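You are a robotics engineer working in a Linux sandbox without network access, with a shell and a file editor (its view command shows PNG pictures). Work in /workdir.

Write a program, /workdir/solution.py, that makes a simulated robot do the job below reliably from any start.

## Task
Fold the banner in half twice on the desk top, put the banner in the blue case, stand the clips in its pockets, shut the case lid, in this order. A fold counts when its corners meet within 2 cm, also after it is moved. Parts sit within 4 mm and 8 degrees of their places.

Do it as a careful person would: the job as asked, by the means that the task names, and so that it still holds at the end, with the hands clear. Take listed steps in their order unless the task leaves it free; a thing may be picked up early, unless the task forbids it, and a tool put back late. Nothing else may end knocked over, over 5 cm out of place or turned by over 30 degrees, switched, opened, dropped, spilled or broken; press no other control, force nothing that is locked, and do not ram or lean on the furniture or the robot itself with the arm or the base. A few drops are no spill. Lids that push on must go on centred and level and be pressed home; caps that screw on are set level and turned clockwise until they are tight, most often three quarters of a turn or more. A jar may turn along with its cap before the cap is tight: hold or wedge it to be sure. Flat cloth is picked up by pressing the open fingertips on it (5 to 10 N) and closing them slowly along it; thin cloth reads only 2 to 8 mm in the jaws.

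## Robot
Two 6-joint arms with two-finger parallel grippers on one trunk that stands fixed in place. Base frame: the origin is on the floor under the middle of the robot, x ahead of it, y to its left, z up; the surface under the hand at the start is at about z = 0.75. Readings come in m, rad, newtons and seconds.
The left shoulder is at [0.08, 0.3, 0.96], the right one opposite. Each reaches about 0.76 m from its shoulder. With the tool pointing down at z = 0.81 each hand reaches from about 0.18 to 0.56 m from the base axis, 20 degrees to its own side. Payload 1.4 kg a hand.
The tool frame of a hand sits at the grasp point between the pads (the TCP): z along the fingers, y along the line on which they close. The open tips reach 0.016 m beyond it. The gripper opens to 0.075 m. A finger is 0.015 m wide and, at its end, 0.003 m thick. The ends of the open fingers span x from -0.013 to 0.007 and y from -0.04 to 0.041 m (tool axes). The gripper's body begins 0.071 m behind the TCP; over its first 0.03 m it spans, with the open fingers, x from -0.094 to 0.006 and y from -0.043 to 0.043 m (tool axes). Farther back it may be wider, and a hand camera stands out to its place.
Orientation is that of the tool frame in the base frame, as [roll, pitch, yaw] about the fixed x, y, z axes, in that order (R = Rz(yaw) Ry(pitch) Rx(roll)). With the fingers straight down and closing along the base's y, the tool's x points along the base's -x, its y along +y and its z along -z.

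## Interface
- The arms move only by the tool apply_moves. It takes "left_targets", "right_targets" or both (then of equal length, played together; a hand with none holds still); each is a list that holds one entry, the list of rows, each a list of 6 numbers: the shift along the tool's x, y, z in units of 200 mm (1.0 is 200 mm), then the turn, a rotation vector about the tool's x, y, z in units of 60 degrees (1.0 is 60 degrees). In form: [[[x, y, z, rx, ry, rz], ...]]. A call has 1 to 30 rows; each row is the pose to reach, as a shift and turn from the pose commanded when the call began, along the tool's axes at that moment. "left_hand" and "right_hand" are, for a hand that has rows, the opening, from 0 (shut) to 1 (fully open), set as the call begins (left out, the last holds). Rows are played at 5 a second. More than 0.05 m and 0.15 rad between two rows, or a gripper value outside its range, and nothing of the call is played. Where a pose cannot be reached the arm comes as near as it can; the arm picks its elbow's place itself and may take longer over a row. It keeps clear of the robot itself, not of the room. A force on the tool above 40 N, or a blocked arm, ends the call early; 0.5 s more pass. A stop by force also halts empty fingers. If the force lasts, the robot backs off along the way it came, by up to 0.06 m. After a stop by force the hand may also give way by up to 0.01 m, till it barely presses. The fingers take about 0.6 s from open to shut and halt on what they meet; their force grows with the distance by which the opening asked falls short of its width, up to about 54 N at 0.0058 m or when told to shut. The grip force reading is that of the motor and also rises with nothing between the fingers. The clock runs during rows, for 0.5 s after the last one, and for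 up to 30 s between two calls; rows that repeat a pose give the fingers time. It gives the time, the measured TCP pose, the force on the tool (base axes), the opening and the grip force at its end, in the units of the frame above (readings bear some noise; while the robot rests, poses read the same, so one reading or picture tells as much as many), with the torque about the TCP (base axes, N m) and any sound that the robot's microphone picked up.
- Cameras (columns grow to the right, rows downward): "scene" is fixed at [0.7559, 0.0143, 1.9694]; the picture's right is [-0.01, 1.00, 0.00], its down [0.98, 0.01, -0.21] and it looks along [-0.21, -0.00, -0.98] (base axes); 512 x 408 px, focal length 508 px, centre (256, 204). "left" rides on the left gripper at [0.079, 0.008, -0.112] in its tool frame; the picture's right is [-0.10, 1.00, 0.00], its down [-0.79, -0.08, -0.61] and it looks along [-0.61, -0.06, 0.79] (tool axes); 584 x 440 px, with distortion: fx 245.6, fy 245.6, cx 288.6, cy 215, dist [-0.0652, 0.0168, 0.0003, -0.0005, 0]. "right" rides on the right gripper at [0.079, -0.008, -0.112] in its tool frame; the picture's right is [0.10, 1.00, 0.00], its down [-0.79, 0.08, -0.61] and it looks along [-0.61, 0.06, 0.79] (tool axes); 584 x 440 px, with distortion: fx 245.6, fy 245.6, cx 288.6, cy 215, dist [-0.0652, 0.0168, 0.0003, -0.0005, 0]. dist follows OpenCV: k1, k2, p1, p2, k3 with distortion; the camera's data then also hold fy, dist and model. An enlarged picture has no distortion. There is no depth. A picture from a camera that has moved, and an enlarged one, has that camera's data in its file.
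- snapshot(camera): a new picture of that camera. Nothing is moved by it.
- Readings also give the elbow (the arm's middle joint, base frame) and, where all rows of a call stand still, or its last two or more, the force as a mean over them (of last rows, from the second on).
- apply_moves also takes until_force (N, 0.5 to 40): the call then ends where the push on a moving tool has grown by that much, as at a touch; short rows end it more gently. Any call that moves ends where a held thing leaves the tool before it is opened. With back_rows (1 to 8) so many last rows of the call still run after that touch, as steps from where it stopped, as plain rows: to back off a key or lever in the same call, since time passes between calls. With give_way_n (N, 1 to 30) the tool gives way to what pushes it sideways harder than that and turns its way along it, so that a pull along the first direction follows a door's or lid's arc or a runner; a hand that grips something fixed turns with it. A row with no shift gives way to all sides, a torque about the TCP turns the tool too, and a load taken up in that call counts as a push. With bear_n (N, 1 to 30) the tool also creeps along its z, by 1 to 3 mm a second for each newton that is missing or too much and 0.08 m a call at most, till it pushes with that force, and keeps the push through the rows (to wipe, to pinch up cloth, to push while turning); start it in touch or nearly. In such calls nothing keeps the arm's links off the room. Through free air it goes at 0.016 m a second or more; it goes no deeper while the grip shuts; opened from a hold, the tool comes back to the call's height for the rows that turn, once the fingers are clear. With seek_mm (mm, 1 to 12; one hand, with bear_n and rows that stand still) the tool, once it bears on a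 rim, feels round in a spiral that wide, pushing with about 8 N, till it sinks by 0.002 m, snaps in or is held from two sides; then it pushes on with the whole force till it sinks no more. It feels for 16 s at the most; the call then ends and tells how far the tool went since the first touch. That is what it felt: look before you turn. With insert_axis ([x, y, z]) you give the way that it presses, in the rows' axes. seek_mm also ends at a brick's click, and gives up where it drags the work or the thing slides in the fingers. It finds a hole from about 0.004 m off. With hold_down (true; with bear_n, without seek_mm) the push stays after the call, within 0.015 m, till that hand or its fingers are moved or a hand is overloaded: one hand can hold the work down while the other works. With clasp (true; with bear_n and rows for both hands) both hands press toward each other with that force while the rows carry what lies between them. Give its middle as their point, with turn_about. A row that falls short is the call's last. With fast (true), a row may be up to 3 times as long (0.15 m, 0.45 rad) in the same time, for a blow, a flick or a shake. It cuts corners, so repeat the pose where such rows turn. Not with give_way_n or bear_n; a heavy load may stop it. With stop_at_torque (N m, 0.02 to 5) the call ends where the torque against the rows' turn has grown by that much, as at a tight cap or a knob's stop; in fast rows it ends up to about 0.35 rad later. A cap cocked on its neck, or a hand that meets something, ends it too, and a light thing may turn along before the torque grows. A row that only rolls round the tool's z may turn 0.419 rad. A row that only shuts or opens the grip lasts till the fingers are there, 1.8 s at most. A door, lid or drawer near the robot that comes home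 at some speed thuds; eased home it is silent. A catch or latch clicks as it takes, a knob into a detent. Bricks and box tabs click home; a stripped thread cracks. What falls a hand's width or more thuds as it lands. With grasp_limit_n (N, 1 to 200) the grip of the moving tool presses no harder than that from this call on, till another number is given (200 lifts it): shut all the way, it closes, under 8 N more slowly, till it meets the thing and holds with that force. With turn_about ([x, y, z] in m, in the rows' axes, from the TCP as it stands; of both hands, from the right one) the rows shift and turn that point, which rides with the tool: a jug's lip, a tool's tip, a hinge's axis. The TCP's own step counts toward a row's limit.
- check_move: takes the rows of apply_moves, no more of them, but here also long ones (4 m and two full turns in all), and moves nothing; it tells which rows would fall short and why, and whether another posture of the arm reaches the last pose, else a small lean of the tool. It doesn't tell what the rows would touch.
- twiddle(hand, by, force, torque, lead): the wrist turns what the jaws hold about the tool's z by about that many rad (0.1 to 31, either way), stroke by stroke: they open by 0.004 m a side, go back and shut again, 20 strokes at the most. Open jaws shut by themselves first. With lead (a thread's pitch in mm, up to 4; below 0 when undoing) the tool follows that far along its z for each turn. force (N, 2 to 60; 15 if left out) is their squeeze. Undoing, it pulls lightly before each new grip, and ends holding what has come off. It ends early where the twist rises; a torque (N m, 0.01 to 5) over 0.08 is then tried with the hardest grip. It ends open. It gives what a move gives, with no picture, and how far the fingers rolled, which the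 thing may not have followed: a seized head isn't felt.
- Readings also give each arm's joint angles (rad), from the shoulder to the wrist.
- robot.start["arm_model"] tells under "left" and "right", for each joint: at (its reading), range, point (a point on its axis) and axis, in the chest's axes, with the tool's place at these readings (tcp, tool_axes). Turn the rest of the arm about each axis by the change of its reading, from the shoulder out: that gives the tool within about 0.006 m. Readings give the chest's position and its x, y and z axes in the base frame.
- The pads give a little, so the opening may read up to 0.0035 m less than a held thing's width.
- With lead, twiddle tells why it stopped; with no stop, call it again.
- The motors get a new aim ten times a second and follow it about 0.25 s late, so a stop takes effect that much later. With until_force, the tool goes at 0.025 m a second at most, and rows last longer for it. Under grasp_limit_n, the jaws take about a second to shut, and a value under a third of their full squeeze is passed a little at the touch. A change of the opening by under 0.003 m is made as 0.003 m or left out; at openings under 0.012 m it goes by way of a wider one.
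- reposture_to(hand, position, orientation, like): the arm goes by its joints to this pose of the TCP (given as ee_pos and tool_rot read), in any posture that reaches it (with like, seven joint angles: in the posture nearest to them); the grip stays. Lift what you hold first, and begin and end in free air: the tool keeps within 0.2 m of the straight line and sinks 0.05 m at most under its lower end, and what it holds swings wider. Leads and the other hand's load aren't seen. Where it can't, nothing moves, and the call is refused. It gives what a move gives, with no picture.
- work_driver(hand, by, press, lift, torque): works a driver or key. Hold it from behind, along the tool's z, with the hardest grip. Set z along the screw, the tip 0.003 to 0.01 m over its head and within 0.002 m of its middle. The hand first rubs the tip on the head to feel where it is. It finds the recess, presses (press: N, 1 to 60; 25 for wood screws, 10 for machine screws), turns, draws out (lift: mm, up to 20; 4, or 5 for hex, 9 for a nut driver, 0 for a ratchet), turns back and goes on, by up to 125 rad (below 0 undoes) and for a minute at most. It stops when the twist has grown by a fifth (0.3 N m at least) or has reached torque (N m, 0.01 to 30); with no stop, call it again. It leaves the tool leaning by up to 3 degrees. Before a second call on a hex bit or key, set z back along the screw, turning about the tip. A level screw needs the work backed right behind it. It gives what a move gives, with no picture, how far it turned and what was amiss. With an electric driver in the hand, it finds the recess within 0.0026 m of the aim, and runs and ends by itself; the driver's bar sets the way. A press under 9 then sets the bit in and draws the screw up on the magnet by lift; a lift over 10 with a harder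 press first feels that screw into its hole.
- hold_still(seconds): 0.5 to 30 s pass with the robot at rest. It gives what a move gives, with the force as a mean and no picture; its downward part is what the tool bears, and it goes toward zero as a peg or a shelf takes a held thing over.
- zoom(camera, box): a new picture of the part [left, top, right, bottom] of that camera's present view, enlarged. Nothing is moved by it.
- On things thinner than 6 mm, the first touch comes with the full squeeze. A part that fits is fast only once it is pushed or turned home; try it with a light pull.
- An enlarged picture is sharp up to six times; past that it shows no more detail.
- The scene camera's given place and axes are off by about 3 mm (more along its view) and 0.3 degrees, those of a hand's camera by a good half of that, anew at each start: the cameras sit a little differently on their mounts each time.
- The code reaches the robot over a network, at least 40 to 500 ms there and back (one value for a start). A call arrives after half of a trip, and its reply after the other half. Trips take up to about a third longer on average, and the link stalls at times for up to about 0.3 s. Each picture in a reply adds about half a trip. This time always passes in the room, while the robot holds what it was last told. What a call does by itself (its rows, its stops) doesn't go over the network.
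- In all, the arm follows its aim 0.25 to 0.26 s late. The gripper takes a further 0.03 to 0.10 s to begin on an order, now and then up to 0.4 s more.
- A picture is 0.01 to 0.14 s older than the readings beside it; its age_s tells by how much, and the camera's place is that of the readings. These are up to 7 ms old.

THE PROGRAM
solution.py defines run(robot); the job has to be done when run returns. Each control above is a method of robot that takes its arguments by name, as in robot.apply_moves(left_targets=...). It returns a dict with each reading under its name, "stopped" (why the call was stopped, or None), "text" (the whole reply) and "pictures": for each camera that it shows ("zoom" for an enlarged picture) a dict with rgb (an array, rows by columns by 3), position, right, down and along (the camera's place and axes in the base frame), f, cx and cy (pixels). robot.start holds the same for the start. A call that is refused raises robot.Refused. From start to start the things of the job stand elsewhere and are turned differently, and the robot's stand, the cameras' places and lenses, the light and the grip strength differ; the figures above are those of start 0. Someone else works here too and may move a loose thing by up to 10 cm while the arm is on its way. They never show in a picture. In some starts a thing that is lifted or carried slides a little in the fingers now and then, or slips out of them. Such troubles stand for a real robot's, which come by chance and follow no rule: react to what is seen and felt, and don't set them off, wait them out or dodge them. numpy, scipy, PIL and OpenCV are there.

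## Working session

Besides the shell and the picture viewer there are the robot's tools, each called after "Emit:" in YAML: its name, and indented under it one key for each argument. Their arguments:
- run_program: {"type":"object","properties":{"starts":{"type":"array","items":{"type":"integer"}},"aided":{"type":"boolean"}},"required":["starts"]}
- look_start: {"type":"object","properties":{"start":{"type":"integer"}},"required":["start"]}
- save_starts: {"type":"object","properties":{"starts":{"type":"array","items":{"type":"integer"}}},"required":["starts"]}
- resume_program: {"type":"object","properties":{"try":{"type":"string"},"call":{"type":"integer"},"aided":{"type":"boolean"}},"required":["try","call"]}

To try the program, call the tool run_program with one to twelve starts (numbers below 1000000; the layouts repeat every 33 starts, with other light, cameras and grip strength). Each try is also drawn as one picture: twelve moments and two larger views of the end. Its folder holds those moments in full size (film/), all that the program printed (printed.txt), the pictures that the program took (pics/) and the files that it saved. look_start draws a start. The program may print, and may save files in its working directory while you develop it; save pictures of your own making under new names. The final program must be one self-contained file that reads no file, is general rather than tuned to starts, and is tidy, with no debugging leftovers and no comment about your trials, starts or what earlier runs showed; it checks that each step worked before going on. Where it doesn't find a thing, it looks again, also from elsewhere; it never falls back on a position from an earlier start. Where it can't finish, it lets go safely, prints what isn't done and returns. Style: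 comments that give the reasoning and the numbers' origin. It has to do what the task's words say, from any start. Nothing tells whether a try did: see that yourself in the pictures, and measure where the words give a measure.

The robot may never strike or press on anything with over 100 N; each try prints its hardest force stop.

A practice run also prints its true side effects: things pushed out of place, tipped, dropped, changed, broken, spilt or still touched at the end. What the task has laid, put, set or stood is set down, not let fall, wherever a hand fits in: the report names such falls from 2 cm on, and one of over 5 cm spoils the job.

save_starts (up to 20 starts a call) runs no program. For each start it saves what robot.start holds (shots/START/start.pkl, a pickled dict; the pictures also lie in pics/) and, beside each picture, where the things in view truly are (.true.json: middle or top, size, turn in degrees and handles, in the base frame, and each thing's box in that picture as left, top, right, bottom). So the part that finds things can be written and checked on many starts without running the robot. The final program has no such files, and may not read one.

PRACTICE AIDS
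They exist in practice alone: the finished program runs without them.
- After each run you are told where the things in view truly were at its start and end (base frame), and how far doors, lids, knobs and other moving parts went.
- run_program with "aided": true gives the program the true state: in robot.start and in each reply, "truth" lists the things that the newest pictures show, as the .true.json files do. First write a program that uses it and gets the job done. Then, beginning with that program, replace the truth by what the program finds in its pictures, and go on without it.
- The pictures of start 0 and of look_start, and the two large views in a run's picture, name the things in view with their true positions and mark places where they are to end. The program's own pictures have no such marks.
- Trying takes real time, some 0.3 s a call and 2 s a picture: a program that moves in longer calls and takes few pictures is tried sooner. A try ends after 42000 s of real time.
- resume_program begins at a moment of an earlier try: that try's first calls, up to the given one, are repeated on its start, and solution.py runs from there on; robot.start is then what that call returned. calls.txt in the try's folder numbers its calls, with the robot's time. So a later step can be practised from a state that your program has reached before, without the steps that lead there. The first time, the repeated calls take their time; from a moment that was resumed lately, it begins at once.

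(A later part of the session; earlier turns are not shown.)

```bash
cd /workdir; cat src/30_bannerview.py src/40_eyes.py
```

```text
# ---------------------------------------------------------------------------------------------
# Seeing the banner
# ---------------------------------------------------------------------------------------------

# Measured on the flat banner: its sides, and the middle of the pale stripe inside each short side.
LONG, SHORT, STRIPE = 0.40, 0.30, 0.03


class Tip:
    """A pointed place of the banner's outline, with the two edges that leave it."""

    def __init__(self, place, edges, index=0):
        self.place, self.edges, self.index = place, edges, index
        self.inward = unit(edges[0] + edges[1])
        self.angle = float(np.arccos(np.clip(edges[0] @ edges[1], -1, 1)))
        self.missing = 0.0  # how much of the point is cut off, as where it is tucked under

    @classmethod
    def square(cls, place, inward):
        return cls(place, [heading(bearing(inward) + side * np.pi / 4) for side in (-1, 1)])

    @classmethod
    def side(cls, place, inward):
        """A place on a straight edge."""
        tip = cls(place, [-across(inward), across(inward)])
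        tip.inward = inward
        return tip


class BannerView:
    """The banner's outline on the desk and the tips of that outline, from one picture."""

    def __init__(self, camera, low, high, height=0.002):
        self.camera = camera
        self.chart = chart = Chart(low, high, height)
        self.tint = camera.sample(np.where(camera.hidden, 0, purpleness(camera.rgb)), chart.points)
        self.hidden = cv2.dilate(camera.sample(camera.hidden.astype(np.uint8), chart.points, 1), disc(4))
        self.hidden[[0, 1, -2, -1]] = self.hidden[:, [0, 1, -2, -1]] = 1
        ground = cv2.morphologyEx((self.tint > 0.3).astype(np.uint8), cv2.MORPH_OPEN, disc(1))
        # The print is too pale to tell from the floor by itself, but it is never far from the ground colour.
        mask = ground | (cv2.morphologyEx(ground, cv2.MORPH_CLOSE, disc(11)) & (self.tint > 0.06))
        labels, count = ndimage.label(ndimage.binary_fill_holes(cv2.morphologyEx(mask, cv2.MORPH_CLOSE, disc(2))))
        sizes = np.bincount(labels.ravel(), minlength=2)[1:]
        self.mask = labels == 1 + sizes.argmax()
        self.area = sizes.max() * chart.cell**2
        self.found = self.area > 4e-4
        self.tips, self.line = [], np.zeros((0, 2))
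        if self.found:
            self.middle = chart.points[self.mask][:, :2].mean(0)
            self.line = self._even(chart.outline(self.mask))
            self.seen = chart.read(self.hidden, self.line) == 0
            self.tips = self._find_tips()

    @staticmethod
    def _even(line):
        """The outline smoothed and with one point for each millimetre."""
        line = ndimage.gaussian_filter1d(line, 1.5, axis=0, mode="wrap")
        line = np.vstack([line, line[:1]])
        run = np.append(0, np.cumsum(np.linalg.norm(np.diff(line, axis=0), axis=1)))
        steps = np.arange(0, run[-1], 0.001)
        return np.column_stack([np.interp(steps, run, line[:, k]) for k in (0, 1)])

    def stretch(self, first, last):
        """The outline from one index to another, counterclockwise."""
        return self.line[np.arange(first, first + (last - first) % len(self.line) + 1) % len(self.line)]

    def _find_tips(self):
        line = self.line
        ahead, behind = np.roll(line, -18, 0) - line, np.roll(line, 18, 0) - line
        opening = (np.arctan2(behind[:, 1], behind[:, 0]) - np.arctan2(ahead[:, 1], ahead[:, 0])) % (2 * np.pi)
        sharpest = (opening == ndimage.minimum_filter1d(opening, 31, mode="wrap")) & (opening < np.radians(140))
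        return [self._tip_at(index) for index in np.flatnonzero(sharpest & self.seen)]

    def _tip_at(self, index):
        sides = [self.line[(index + sign * np.arange(5, 26)) % len(self.line)] for sign in (1, -1)]
        edges = [unit(side[10:].mean(0) - side[:10].mean(0)) for side in sides]
        tip = Tip(self.line[index], edges, index)
        if tip.angle > np.radians(150):
            tip.inward = across(unit(edges[0] - edges[1]))
        return tip

    def tip_toward(self, direction):
        """The place of the outline that sticks out farthest in a direction."""
        index = int(np.argmax(self.line @ direction))
        return min([tip for tip in self.tips if norm(tip.place - self.line[index]) < 0.012] or [self._tip_at(index)],
                   key=lambda tip: tip.angle)

    def corner(self, expected, within):
        """The square corner that lies turned like the expected one and near it, or None.

        It is where the two edges meet, which blur and a curled point disturb less than the outline's very end.
        """
        if not self.found:
            return None
        near = self.seen & (np.linalg.norm(self.line - expected.place, axis=1) < within + 0.03)
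        index = int(np.argmin(np.where(near, self.line @ expected.inward, np.inf)))
        place = np.zeros(2)
        for sign, along, inward in ((1, *expected.edges), (-1, *expected.edges[::-1])):
            run = (index + sign * np.arange(10, 50)) % len(self.line)
            points = self.line[run[self.seen[run]]]
            if len(points) < 12 or (points[-1] - points[0]) @ along < 0.0007 * len(points):
                return None
            place += inward * np.median(points @ inward)
        corner = Tip(place, expected.edges, index)
        corner.missing = max(0.0, (self.line[index] - place) @ expected.inward)
        return corner if near[index] and norm(place - expected.place) < within else None

    def printed(self, corners):
        """The share of the banner within a convex figure that is pale print."""
        figure = np.zeros(self.mask.shape, np.uint8)
        fill_hull(figure, ((np.array(corners) - self.chart.low) / self.chart.cell)[:, ::-1])
        inside = (figure & cv2.erode(self.mask.astype(np.uint8), disc(4))) > 0
        return ((self.tint < 0.35) & inside).sum() / max(inside.sum(), 1)

    def striped_edge(self, start, end):
        """The two ends of the uppermost layer's short side, told by its stripe, or None if that doesn't show.

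        The side is expected to run from start to end with the banner on its left.
        """
        along, length = unit(end - start), norm(end - start)
        runs, depths = np.arange(-0.04, length + 0.04, 0.001), np.arange(-0.015, 0.08, 0.001)
        tint = self.chart.read(self.tint, start + runs[:, None, None] * along + depths[:, None] * across(along))
        # The stripe is 8 mm wide and has the ground colour on both sides.
        ridge = np.minimum(tint[:, :-18], tint[:, 18:]) - tint[:, 9:-9]
        ridge, depths = ndimage.gaussian_filter1d(np.clip(ridge, -0.1, 0.4), 2.0, axis=1), depths[9:-9]
        # The path through it that gathers most while it wanders little.
        total, before = np.zeros(ridge.shape), np.zeros(ridge.shape, int)
        for row in range(len(runs)):
            ways = np.array([np.roll(total[row - 1], 1) - 0.1, total[row - 1], np.roll(total[row - 1], -1) - 0.1])
            ways[0, 0] = ways[2, -1] = -np.inf
            before[row], total[row] = ways.argmax(0) - 1, np.maximum(ways.max(0), 0) + ridge[row] - 0.1
        last, column = np.unravel_index(total.argmax(), total.shape)
        path = []
        for row in range(last, -1, -1):
            if total[row, column] <= 0:
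                break
            path.append(start + runs[row] * along + (depths[column] - STRIPE) * across(along))
            column += before[row, column]
        return (path[-1], path[0]) if len(path) > 600 * length else None
# ---------------------------------------------------------------------------------------------
# Looking
# ---------------------------------------------------------------------------------------------

# Drawn back and aside, the hands hide least of the desk from the scene camera.
PARKED = {hand: (np.array([0.16, 0.5 * SIDE[hand], 1.0]), tool(0.9 * SIDE[hand])) for hand in HANDS}


class Eyes:
    """Takes pictures with the cameras' true places, and keeps track of the case."""

    def __init__(self, robot, arms):
        self.robot, self.arms = robot, arms
        self.overview = Camera(robot.start["pictures"]["scene"])
        self.scene_error = np.zeros(6)
        self.mount_error = {hand: np.zeros(6) for hand in HANDS}
        self.case = self.first_case = None

    def scene(self, points=None):
        """A picture of the scene camera, enlarged to just hold the given points."""
        if points is None:
            camera = Camera(self.robot.snapshot(camera="scene")["pictures"]["scene"])
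        else:
            pixels, size = self.overview.pixels(points), np.array(self.overview.rgb.shape[1::-1])
            low = np.clip(np.floor(pixels.min(0)) - 3, 0, size - 20)
            high = np.clip(np.ceil(pixels.max(0)) + 4, low + 20, size)
            camera = Camera(self.robot.zoom(camera="scene", box=[int(v) for v in (*low, *high)])["pictures"]["zoom"])
        camera = camera.moved(self.scene_error, self.overview.position)
        camera.hidden = self._behind_arms(camera, HANDS)
        return camera

    def from_hand(self, hand):
        arms = self.arms
        camera = Camera(self.robot.snapshot(camera=hand)["pictures"][hand])
        (read_at, read_axes), (point, axes) = arms.reading(hand), arms.pose(hand)
        camera = camera.moved(np.append(point - read_at, turn_between(read_axes, axes)), read_at)
        camera = camera.moved((self.mount_error[hand].reshape(2, 3) @ axes.T).ravel(), point)
        # The outline of fingers and gripper, traced in a picture and taken back into the tool's axes.
        mask = np.zeros(camera.rgb.shape[:2], np.uint8)
        finger = np.array([[0.007, 0, 0.017], [0.007, 0.004, 0.017], [-0.005, 0.016, -0.015], [-0.028, 0.06, -0.038],
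                           [-0.045, 0.05, -0.055], [-0.045, 0, -0.04]]) + [0, arms.gap(hand) / 2, 0]
        body = np.array([[x, y, z] for x, z in ((-0.03, -0.038), (-0.06, -0.13)) for y in (-0.075, 0.075)])
        for part in (finger, finger * [1, -1, 1], body):
            fill_hull(mask, camera.pixels(point + part @ axes.T))
        camera.hidden = cv2.dilate(mask, disc(3)) > 0
        return camera

    def _behind_arms(self, camera, hands):
        """The pixels that the arms may hide, from generous boxes round their links."""
        mask = np.zeros(camera.rgb.shape[:2], np.uint8)
        cube = box_corners([-1] * 3, [1] * 3)
        for hand in hands:
            point, axes = self.arms.pose(hand)
            links = [np.append(ARM_ROOT[hand], SHOULDER_Z), np.array(self.arms.state[hand + "_elbow"]),
                     point - axes @ (WRIST_TO_TCP + [0, 0, WRIST_LINK]), point - axes @ (WRIST_TO_TCP - [0, 0, 0.05])]
            for start, end, girth in zip(links, links[1:], (0.04, 0.04, 0.05)):
                fill_hull(mask, camera.pixels(np.vstack([start + girth * cube, end + girth * cube])))
            half = self.arms.gap(hand) / 2
            fingers = np.vstack([box_corners([-0.013, -half - 0.004, 0], [0.007, half + 0.004, TIP]),
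                                 box_corners([-0.085, -0.06, -0.11], [0.006, 0.06, -0.06])])
            for part in (fingers, box_corners([0, -0.03, -0.16], [0.105, 0.03, -0.09])):
                fill_hull(mask, camera.pixels(point + part @ axes.T))
        return mask > 0

    def find_case(self, camera):
        """Look for the open case all over the desk, and fit it in an enlarged picture. Returns whether it was found."""
        colour = blueness(camera.rgb)
        chart = Chart([0.1, -0.9], [0.8, 0.5], FRAME_TOP, 0.005)
        seen = camera.sample(np.where(camera.hidden, 0, colour - 0.5).astype(np.float32), chart.points)
        # From above it is a blue square with a grey frame round four pockets, and bare desk before and beside it.
        offsets = np.stack(np.meshgrid(*[np.arange(-0.22, 0.221, 0.005)] * 2, indexing="ij"), -1)
        yaws, scores = np.radians(np.arange(-36, 37, 6)), []
        for yaw in yaws:
            x, y = np.moveaxis(offsets @ yawed(yaw)[:2, :2], -1, 0)
            out = np.maximum(abs(x), abs(y)) - CASE_HALF
            pocket = (abs(x - POCKET_X) < POCKET_HALF[0]) & (np.abs(y[..., None] - POCKET_YS).min(-1) < POCKET_HALF[1])
            pattern = np.select([(out > 0.02) & (out < 0.05) & (x < 0), out > 0, pocket, x < DIVIDER_X[0]], [-1, 0, 2, -2], 1)
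            scores.append(cv2.filter2D(seen, -1, pattern.astype(np.float32), borderType=cv2.BORDER_CONSTANT))
        score, yaw = np.max(scores, 0), yaws[np.argmax(scores, 0)]
        peaks = np.argwhere(score == ndimage.maximum_filter(score, 9))
        peaks = sorted(map(tuple, peaks), key=lambda peak: -score[peak])[:6]
        # Other blue things look much the same at this coarse scale; the edges tell them apart.
        fits = [self._fit_case(camera, Case(*chart.points[peak][:2], yaw[peak]), (8, 5, 3)) for peak in peaks]
        if not self.check_case(max(fits, key=lambda fit: fit[1])[0]):
            return False
        self.first_case = self.first_case or self.case
        return True

    def check_case(self, *guesses):
        """Fit the case, which is light and may have been pushed, in an enlarged picture. Returns whether it fits."""
        camera = self.scene(guesses[0].point(box_corners([-0.18, -0.17, 0], [0.2, 0.17, 0.1])))
        camera.hidden |= covered(camera.rgb)
        case, match = max((self._fit_case(camera, guess, (12, 6, 3)) for guess in guesses), key=lambda fit: fit[1])
        log('case', mm(case.place), np.degrees([case.yaw, case.lid]).round(1), round(match, 2))
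        if match > 0.5:
            self.case = case
        return match > 0.5

    @staticmethod
    def _fit_case(camera, guess, reaches):
        numbers, _, match = fit_edges(lambda v: (Case(*v).solid(), camera), [*guess.place, guess.yaw, guess.lid],
                                      [0.03, 0.03, 0.2, 0.05], blueness(camera.rgb), reaches, camera.hidden)
        return Case(*numbers), match

    def register(self, camera, pivot, spread, reaches):
        """How a camera has to be shifted and turned to see the case where it stands."""
        solid = self.case.solid()
        return fit_edges(lambda change: (solid, camera.moved(change, pivot)), np.zeros(6), spread,
                         blueness(camera.rgb), reaches, camera.hidden)

    def case_from(self, hand, camera):
        """The case's origin and axes as they are to a hand, from its picture; None if the case isn't made out."""
        point, camera = self.arms.pose(hand)[0], copy(camera)
        camera.hidden = camera.hidden | covered(camera.rgb)
        change, _, match = self.register(camera, point, [0.006] * 3 + [0.02] * 3, (14, 8, 4, 3))
        log('  case from hand', mm(change[:3]), np.degrees(change[3:]).round(1), round(match, 2))
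        # The hand truly is elsewhere by that change, so to the hand the case seems off the other way.
        back = turn(-change[3:])
        origin = point + back @ (at(self.case.place, 0) - point - change[:3])
        return (origin, back @ yawed(self.case.yaw)) if match > 0.45 else None

    def desk(self, low, high):
        """An enlarged picture of a part of the desk."""
        return self.without_lid(self.scene(box_corners(at(low, 0), at(high, 0.03))))

    def without_lid(self, camera):
        """The picture with the lid masked, whose purple label and orange tab are like banner and clips."""
        mask = camera.hidden.astype(np.uint8)
        for length, half in ((LID_LENGTH, CASE_HALF), (TAB_END + 0.015, TAB_HALF + 0.015)):
            spots = product(np.linspace(0, length, 7), np.linspace(-half, half, 7), (-0.005, 0.005))
            points = np.array([self.case.on_lid(*spot) for spot in spots])
            in_view = (points - camera.position) @ camera.axes[:, 2] > 0.35 * np.linalg.norm(points - camera.position, axis=1)
            if in_view.any():
                fill_hull(mask, camera.pixels(points[in_view]))
        camera.hidden = mask > 0
        return camera

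    def banner(self, camera=None):
        """The banner as it lies on the desk to the left of the case."""
        low, high = self.first_case.place + [-0.21, 0.1], self.first_case.place + [0.36, 0.84]
        return BannerView(camera or self.desk(low, high), low, high)

    def banner_near(self, hand, place, height, reach=0.13):
        """The banner round a place, as that hand's camera shows it."""
        view = BannerView(self.without_lid(self.from_hand(hand)), place - reach, place + reach, height)
        dbg_near(view, hand)
        return view

    def clips(self, camera=None):
        """The clips on the desk to the left of the case."""
        low, high = self.first_case.place + [-0.2, 0.14], self.first_case.place + [0.42, 0.95]
        camera = camera or self.desk(low, high)
        clips = [fit_clip(camera, place, mask) for place, mask in orange_patches(camera) if ((low < place) & (place < high)).all()]
        log('clips', [(mm(c.place), round(np.degrees(c.yaw)), round(c.match, 2)) for c in clips])
        return [clip for clip in clips if clip.match > 0.25]

    def clips_at_case(self):
        """The pockets in which a clip is seated, and the other clips in the case and before it."""
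        case = self.case
        camera = self.desk(*np.sort(case.point([[-0.18, -0.16, 0], [0.1, 0.16, 0]])[:, :2], 0))
        filled, astray = [], []
        for place, mask in orange_patches(camera):
            y = case.local(at(place, 0))[1]
            pocket = min(POCKET_YS, key=lambda pocket: abs(pocket - y))
            if norm(place - case.point([POCKET_X, pocket, 0])[:2]) < 0.02 and seated_in(camera, at(case.place, 0), yawed(case.yaw), pocket):
                filled.append(pocket)
            elif abs(y) < 0.14:
                astray.append(fit_clip(camera, place, mask, CASE_FLOOR))
        log('clips at case', filled, [(mm(self.case.local(at(c.place, 0))[:2] - [POCKET_X, 0]), round(np.degrees(c.yaw)), round(c.match, 2)) for c in astray])
        return filled, astray
```

```bash
cd /workdir; cat src/27_models.py; cat dev/feas1.py; cat dev/mock.py; cat dev/b.sh dev/last.sh dev/views.sh; ls runs | tail -15
```

```text
# ---------------------------------------------------------------------------------------------
# The case and the clips
# ---------------------------------------------------------------------------------------------

# The case's own frame lies on the desk under its middle, with x toward the hinge.
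# The sizes were measured by fitting these boxes to pictures from many sides.
CASE_HALF, CASE_INSIDE, CASE_RIM, CASE_FLOOR = 0.1277, 0.125, 0.044, 0.004
FRAME_TOP, DIVIDER_X = 0.015, (-0.0675, -0.0625)
POCKET_X, POCKET_YS, POCKET_HALF = -0.0962, (-0.09, -0.03, 0.03, 0.09), (0.0137, 0.0212)
HINGE = np.array([0.131, 0.0, 0.046])
LID_OPEN, LID_LENGTH = np.radians(105), 0.258
TAB_END, TAB_HALF = 0.28, 0.03
CLIP_HALF, CLIP_HEIGHT, CLIP_WALL = (0.02, 0.0125), 0.03, 0.004


def case_body():
    """Floor, divider, walls, rounded corners and the grey frame. The pockets' edges show at the frame's top."""
    outer, inner, end, foot = CASE_HALF, CASE_INSIDE, 0.122, 0.004
    boxes = [([-inner, -inner, 0.003], [inner, inner, CASE_FLOOR], 1),
             ([DIVIDER_X[0], -inner, foot], [DIVIDER_X[1], inner, FRAME_TOP + 0.002], 1)]
    for near, far in ((-outer, -inner), (inner, outer)):
        boxes += [([near, -end, foot], [far, end, CASE_RIM], 1), ([-end, near, foot], [end, far, CASE_RIM], 1)]
    for x, y in product((-0.124, 0.124), repeat=2):
        boxes.append(([x - 0.0022, y - 0.0022, foot], [x + 0.0022, y + 0.0022, CASE_RIM], 1))
    front, back = POCKET_X - POCKET_HALF[0], POCKET_X + POCKET_HALF[0]
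    for near, far in ((-inner, front), (back, DIVIDER_X[0])):
        boxes.append(([near, -inner, CASE_FLOOR], [far, inner, FRAME_TOP], 0))
    cuts = [-inner] + [y + side * POCKET_HALF[1] for y in POCKET_YS for side in (-1, 1)] + [inner]
    boxes += [([front, cuts[k], CASE_FLOOR], [back, cuts[k + 1], FRAME_TOP], k % 2) for k in range(len(cuts) - 1)]
    return Solid.of(boxes, 0.007)


CASE_BODY = case_body()
# The lid as it lies when shut, seen from the hinge.
CASE_LID = Solid.of([([-LID_LENGTH, -0.1272, -0.002], [-0.001, 0.1272, 0.002], 1)], 0.007)


class Case:
    """Where the case stands and how far its lid is open."""

    def __init__(self, x, y, yaw, lid=LID_OPEN):
        self.place, self.yaw, self.lid = np.array([x, y]), yaw, lid

    def point(self, local):
        return at(self.place, 0) + np.asarray(local) @ yawed(self.yaw).T

    def local(self, points):
        return (np.asarray(points) - at(self.place, 0)) @ yawed(self.yaw)

    def solid(self):
        return (CASE_BODY + CASE_LID.placed(HINGE, turn([0, self.lid, 0]))).placed(at(self.place, 0), yawed(self.yaw))

    def on_lid(self, radius, y=0.0, above=0.0):
        """The point of the lid this far from the hinge."""
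        return self.point(HINGE + turn([0, self.lid, 0]) @ [-radius, y, above])

    def clearance(self, hand, pose, walls=True):
        """How far the arm stays from the lid, and from the case's body."""
        middles, radii = arm_spheres(hand, pose)
        local = self.local(middles)
        from_hinge = (local - HINGE) @ turn([0, self.lid, 0])
        beyond = [np.abs(from_hinge + [TAB_END / 2, 0, 0]) - [TAB_END / 2, CASE_HALF, 0.004]]
        if walls:
            beyond.append(np.abs(local) - [CASE_HALF, CASE_HALF, CASE_RIM])
        return float((np.linalg.norm(np.maximum(beyond, 0), axis=-1) - radii).min())


# A clip is a channel that is open upward and at its ends; its frame lies under its middle, x along it.
CLIP = Solid.of([([-CLIP_HALF[0], near, 0], [CLIP_HALF[0], far, top], 1) for near, far, top in (
    (-CLIP_HALF[1], CLIP_WALL - CLIP_HALF[1], CLIP_HEIGHT), (CLIP_HALF[1] - CLIP_WALL, CLIP_HALF[1], CLIP_HEIGHT),
    (CLIP_WALL - CLIP_HALF[1], CLIP_HALF[1] - CLIP_WALL, CLIP_WALL))], 0.003)
import os,time
os.environ["OMP_NUM_THREADS"]=os.environ["OPENBLAS_NUM_THREADS"]="1"
exec(open('/workdir/dev/lib.py').read())
from types import SimpleNamespace as NS
PLEAT=(np.pi/2,1.6,3.0)
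def best(s,tips,layers=1):
    ch=[[p for p in s.pinch_choices(h,t,0.06,PLEAT,layers) if p.scoop<0.3] for h,t in zip(HANDS,tips)]
    for pair in sorted(product(*ch),key=pinching_cost):
        if all(between_arms({p.hand:p.pose(r,shut=k) for p in pair})>ARM_ROOM for r,k in((0,1),(.05,0))): return pair
def one(c):
    case=Case(c[1],c[0],0); s=Stower(NS(),NS(case=case,first_case=case)); out=[]
    for x0 in (s.edge+.0,s.edge+.04):
      row=[]
      for slant in (-.9,-.6,-.3,0,.3):
        spots=np.array([Lane([0,0],slant).point(a,k*.15) for a in(0,.36) for k in(1,-1)])
        b=None
        for apart in (.04,.1,.2):
            lane=Lane([max(x0,.24),c[0]+CASE_HALF+apart]-spots.min(0),slant)
            p=best(s,[Tip.side(lane.point(.2,k*.145),-k*lane.left) for k in(1,-1)])
            if p and(b is None or pinching_cost(p)<b[0]): b=(pinching_cost(p),apart,p)
        row.append('      -      ' if b is None else f"{b[0]:.1f}@{b[1]:.2f} "+','.join(f"{np.degrees(p.yaw):.0f}/{p.tilt}" for p in b[2]))
      out.append(' | '.join(row))
    return f"{c}\n  "+'\n  '.join(out)
from multiprocessing import Pool
for r in Pool(2).map(one,[(-.515,.435),(-.465,.485),(-.315,.435),(-.265,.385),(-.265,.485),(-.215,.435),(-.215,.485),(-.165,.435),(-.115,.435)],1): print(r)
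"""kinematic mock: python3 dev/mock.py START  (runs solution.py)"""
import sys,os,pickle,json,time
os.environ["OMP_NUM_THREADS"]=os.environ["OPENBLAS_NUM_THREADS"]="1"
os.makedirs('/tmp/mock',exist_ok=True)
exec(open('/workdir/solution.py').read())
np.set_printoptions(precision=3,suppress=True,linewidth=200)
class Mock:
    class Refused(Exception): pass
    def __init__(s,n,clipsonly=False):
        s.start=pickle.load(open(f'/workdir/shots/{n}/start.pkl','rb'))
        T=json.load(open(f'/workdir/shots/{n}/pics/000_scene.true.json'))['things']; s.start['truth']=T
        l=[x for x in T if x['name']=='case lid'][0]; s.case=Case(l['pivot'][0]-.131,l['pivot'][1],0)
        s.clips=[[np.array([*x['centre'][:2],.75]),yawed(np.radians(x['yaw']))] for x in T if 'clip' in x['name']]
        s.cmd={h:(np.array(s.start[h+'_ee_pos']),Rotation.from_euler('xyz',s.start[h+'_tool_rot']).as_matrix()) for h in HANDS}
        s.q={h:joints_for(h,*s.cmd[h])[0] for h in HANDS}; s.gap={h:.075 for h in HANDS}; s.held={}; s.t=0
        s.cam={}
        for h in HANDS:
            p=s.start['pictures'][h]; o,R=s.cmd[h]; s.cam[h]=(R.T@(np.array(p['position'])-o),[R.T@np.array(p[k]) for k in('right','down','along')])
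        s.o=s.case.place+[-.175,0]; s.stage=0; s.minclear=1
        s.polys=[[(.12,.47),(.18,.48),(.25,.53),(.33,.5),(.33,.38),(.2,.4),(.17,.45)],[(.12,.24),(.17,.3),(.15,.5),(.07,.5),(.06,.32)],
                 [(.26,.2),(.26,.68),(.03,.53),(.08,.44),(.03,.36)],[(.04,.19),(.3,.22),(.3,.56),(.04,.59)],[(.04,.19),(.34,.19),(.34,.59),(.04,.59)],[(.04,.19),(.19,.19),(.19,.59),(.04,.59)],[(.04,.19),(.19,.19),(.19,.39),(.04,.39)],[(.13,-.1),(.28,-.1),(.28,.1),(.13,.1)]]
    def lp(s,P): return np.array([s.lane.point(*p) for p in P])
    def stripes(s):
        return {3:[[(.026,-.15),(.034,-.15),(.034,.15),(.026,.15)]],4:[[(.026,-.15),(.034,-.15),(.034,.15),(.026,.15)]],5:[[(0,.074),(.15,.074),(.15,.066),(0,.066)]]}.get(s.stage,[])
    def poly(s):
        if s.stage==0: return np.array(s.polys[0])+s.o
        if s.stage==1: return pose_for(s.holder,s.q[s.holder])[0][:2]+SIDE[s.holder]*np.array([(0,-.36),(.06,-.26),(.04,-.12),(-.04,-.12),(-.06,-.26)])
        if s.stage==2: return s.lp([(.24,-.25),(.24,.25),(0,.07),(.05,0),(0,-.07)])
        if s.stage==3: return s.lp([(0,-.15),(.3,-.15),(.3,.15),(0,.15)])
        if s.stage==4: return s.lp([(0,-.15),(.2,-.15),(.2,.15),(0,.15)])
        if s.stage==5: return s.lp([(0,-.1),(.15,-.1),(.15,.1),(0,.1)])
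        return np.array([(.131,-.1),(.281,-.1),(.281,.1),(.131,.1)])+s.o
    def state(s):
        r=dict(time=round(s.t,1),stopped=None,text='',pictures={})
        for h in HANDS:
            p,R=pose_for(h,s.q[h]); r.update({h+'_ee_pos':p.tolist(),h+'_tool_rot':Rotation.from_matrix(R).as_euler('xyz').tolist(),h+'_finger_gap':s.gap[h],h+'_force':[0,0,0],h+'_joint angles':[0]*7,h+'_elbow':arm_spheres(h,(p,R))[0][0].tolist()})
        return r
    def reposture_to(s,hand,position,orientation,like=None):
        s.cmd[hand]=(np.array(position),Rotation.from_euler('xyz',orientation).as_matrix()); s.q[hand]=joints_for(hand,*s.cmd[hand])[0]; s.t+=1; return s.state()
    def hold_still(s,seconds): s.t+=seconds; return s.state()
    def apply_moves(s,**k):
        n=0
        for h in HANDS:
            p,R=pose_for(h,s.q[h])
            if h+'_hand' in k and k[h+'_hand']*.075>0.001 and h not in s.held: s.gap[h]=k[h+'_hand']*.075
            if h+'_hand' in k:
                assert h+'_targets' in k
                g=k[h+'_hand']*.075
                if g==0 and s.gap[h]>0.001 and h not in s.held:
                    near=[c for c in s.clips if norm(c[0]+[0,0,.025]-p)<.03]
                    if near: c=near[0]; s.held[h]=(c,R.T@(c[0]-p),R.T@c[1]); s.gap[h]=.024
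                    elif p[2]<.79: s.held[h]='cloth'; s.gap[h]=.002; s.stage+= s.stage in(0,5)
                    elif norm(p-s.case.on_lid(.27))<.02: s.held[h]='lid'; s.gap[h]=.06
                    else: s.gap[h]=0
                elif g>0:
                    s.held.pop(h,None)
                    s.gap[h]=g
            if h+'_targets' in k:
                rows=np.array(k[h+'_targets'][0]); assert 1<=len(rows)<=30 and n in(0,len(rows)); n=len(rows); o,A=s.cmd[h]; last=(o,A)
                for r in rows:
                    pose=(o+A@r[:3]*.2,A@turn(r[3:]*np.pi/3))
                    if stride(last,pose)>(.15 if k.get('fast') else .05): raise s.Refused('row too long')
                    last=pose; q=joints_for(h,*pose)[0]; s.q[h]=np.clip(s.q[h],q-JOINT_DRAG/.8,q+JOINT_DRAG/.8); now=pose_for(h,s.q[h])
                    if s.held.get(h)=='lid': v=s.case.local(now[0])-HINGE; s.case.lid=np.arctan2(v[2],-v[0]); s.case.lid*=s.case.lid>.15
                    c=s.case.clearance(h,now,False)
                    if c<0.01 and s.held.get(h)!='lid' and s.case.lid>1: log('MOCK near lid',h,round(c,3),now[0].round(3))
                    low=arm_spheres(h,now); z=(low[0][:,2]-low[1])[[5,6,7,8,9,14,15]].min()
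                    if z<.757: log('MOCK low',h,round(z,3))
                    bb=np.linalg.norm(np.maximum(np.abs(low[0]-[0,0,.45])-[.163,.44,.4],0),axis=1)-low[1]
                    if bb.min()<0.005: log('MOCK beam',h,round(bb.min(),3),bb.argmin())
                s.cmd[h]=last
                if isinstance(s.held.get(h),tuple): c,dp,dR=s.held[h]; p,R=pose_for(h,s.q[h]); c[0],c[1]=p+R@dp,R@dR; c[0][2]=max(c[0][2],.754 if norm(p[:2]-s.case.place)<.16 else .75)
        a,b=(arm_spheres(h,pose_for(h,s.q[h])) for h in HANDS); d=(np.linalg.norm(a[0][:,None]-b[0],axis=-1)-a[1][:,None]-b[1]).min()
        if d<0.01: log('MOCK arms near',round(d,3))
        s.t+=.2*n+.7; return s.state()
    def render(s,pic,shape):
        pic=dict(pic,rgb=np.zeros(shape+(3,),np.uint8)); c=Camera(pic)
        px=np.stack(np.meshgrid(np.arange(shape[1]),np.arange(shape[0])),-1).reshape(-1,2); rays=c.rays(px)
        rgb=np.tile([150.,135,110],(len(px),1)); depth=np.full(len(px),np.inf)
        cs=s.case.solid()
        if s.stage>=6: k=np.flatnonzero((cs.paints==1)&(abs(cs.halves[:,1]-POCKET_HALF[1])<1e-4)); cs.middles[k,2]-=.0075
        parts=[(cs,[(150,150,160),(50,95,190)])]+[(CLIP.placed(*k),[0,(210,110,45)]) for k in s.clips]
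        parts.append((Solid.of([([-.28,-.025,-.002],[-.258,.025,.002],1)],.01).placed(s.case.point(HINGE),turn([0,s.case.lid,0])),[0,(210,110,45)]))
        for so,col in parts:
            P=c.pixels(so.edges()[0]); m=((px>P.min(0)-9)&(px<P.max(0)+9)).all(1); i=np.flatnonzero(m)
            if len(i)==0: continue
            pa,d=so.trace(c.position,rays[i]); hit=d<depth[i]
            for v in (0,1): rgb[i[hit&(pa==v)]]=col[v]
            depth[i[hit]]=d[hit]
        m=np.zeros(shape,np.uint8); P=s.poly(); P=np.vstack([np.linspace(a,b,9) for a,b in zip(P,np.roll(P,-1,0))]); cv2.fillPoly(m,[(c.pixels([at(p,.003) for p in P])*8).round().astype(np.int32)],1,shift=3)
        rgb[(m.ravel()>0)&((depth==np.inf)|(s.stage>=6))]=(85,50,140)
        for P in s.stripes():
            m=np.zeros(shape,np.uint8); P=s.lp(P); P=np.vstack([np.linspace(a,b,9) for a,b in zip(P,np.roll(P,-1,0))]); cv2.fillPoly(m,[(c.pixels([at(p,.003) for p in P])*8).round().astype(np.int32)],1,shift=3)
            rgb[(m.ravel()>0)&(depth==np.inf)]=(170,160,190)
        pic['rgb']=cv2.GaussianBlur(rgb.reshape(shape+(3,)),(0,0),.7).astype(np.uint8); return pic
    def reply(s,k,pic):
        s.t+=.2; P=s.poly()
        return dict(time=round(s.t,1),pictures={k:pic},stopped=None,text='',truth=[dict(name='banner',own_corners=[at(p,0).round(3).tolist() for p in (P[[0,0,3,3]] if s.stage==4 else P[[0]*4] if s.stage>=5 else P[:4])],lies_open=0,top_z=0)]+[dict(name='clip',centre=c[0].round(4).tolist(),yaw=round(np.degrees(bearing(c[1][:,0]))),tilt=0) for c in s.clips])
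    def snapshot(s,camera):
        pic=dict(s.start['pictures'][camera])
        if camera!='scene':
            p,R=pose_for(camera,s.q[camera]); o,ax=s.cam[camera]; pic.update(position=p+R@o,right=R@ax[0],down=R@ax[1],along=R@ax[2])
        return s.reply(camera,s.render(pic,pic['rgb'].shape[:2]))
    def zoom(s,camera,box):
        p=dict(s.start['pictures']['scene']); k=min(512/(box[2]-box[0]),408/(box[3]-box[1]))
        p['f']*=k; p['cx']=(p['cx']-box[0])*k; p['cy']=(p['cy']-box[1])*k
        if 'fy' in p: p['fy']*=k
        return s.reply('zoom',s.render(p,(int(k*(box[3]-box[1])),int(k*(box[2]-box[0])))))
_sp=ClothHands.span; ClothHands.span=lambda s:min(_sp(s),(0.35 if M.tails<2 else 0.452) if M.stage<2 else 0.255)
_ly=Spreader.lay; _hg=ClothHands.hang; _tt=Spreader.take_tail
def ly(s,grasp):
    r=_ly(s,grasp)
    if r: M.lane=r; M.stage+=1; log('MOCK stage',M.stage,'lane',mm(M.lane.origin-M.o),round(M.lane.slant,2))
    return r
def hg(s,grasp,lane):
    r=_hg(s,grasp,lane)
    if M.stage>=3: M.lane=lane; M.stage+=1; log('MOCK stage',M.stage,'lane',mm(M.lane.origin-M.o),round(M.lane.slant,2))
    return r
def tt(s,h): M.holder=h; M.tails+=1; return _tt(s,h)
Spreader.lay=ly; ClothHands.hang=hg; Spreader.take_tail=tt; Mock.tails=0; Mock.holder='left'
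n=int(sys.argv[1]); os.makedirs(f'/tmp/mock/{n}',exist_ok=True); os.chdir(f'/tmp/mock/{n}'); os.system('rm -f log.txt view*')
M=Mock(n); M.stage=int(sys.argv[2]) if len(sys.argv)>2 else 0
cv2.setNumThreads(1)
if os.environ.get('CLOTH'): ClipHands.stand_clips=ClipHands.clear_lane=LidHand.shut_lid=lambda s:None
run(M); print(open('log.txt').read() if os.path.exists('log.txt') else '')
#!/bin/bash
cd /workdir; cat src/*.py dev/dbg.py dev/$1.py > solution.py; python3 -m py_compile solution.py && echo built
#!/bin/bash
# prints log.txt of the last batch of runs (optional grep pattern)
B=$(ls runs | tail -1 | cut -d_ -f1)
for R in runs/${B}_*; do echo "== $R"; cat $R/log.txt 2>/dev/null | grep -E "${1:-.}" | cut -c1-${2:-200}; done
#!/bin/bash
# one row per start of the last batch (or batch $2): view*.jpg, scaled to width $1
cd /workdir; python3 - "$@" <<'P'
import glob,sys,cv2,numpy as np,os
w=int(sys.argv[1]) if len(sys.argv)>1 else 300
B=sys.argv[2] if len(sys.argv)>2 else sorted(os.listdir('runs'))[-1].split('_')[0]
pat=sys.argv[3] if len(sys.argv)>3 else 'view*.jpg'
rows=[]
for R in sorted(glob.glob(f'runs/{B}*')):
    ims=[cv2.imread(f) for f in sorted(glob.glob(R+'/'+pat))]
    if not ims: continue
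    h=int(w*ims[0].shape[0]/ims[0].shape[1]); ims=[cv2.resize(i,(w,h),interpolation=cv2.INTER_AREA) for i in ims]
    n=max(1,2400//w)
    for k in range(0,len(ims),n):
        r=np.hstack(ims[k:k+n]); cv2.putText(r,R[5:],(3,14),0,0.5,(0,255,255),1); rows.append(r)
W=max(r.shape[1] for r in rows)
cv2.imwrite('v/a.png',np.vstack([np.pad(r,((0,2),(0,W-r.shape[1]),(0,0))) for r in rows]))
P
024_start4
024_start5
024_start6
025_start0
025_start1
025_start10
025_start13
025_start16
025_start2
025_start22
025_start24
025_start3
025_start4
025_start5
025_start6
```

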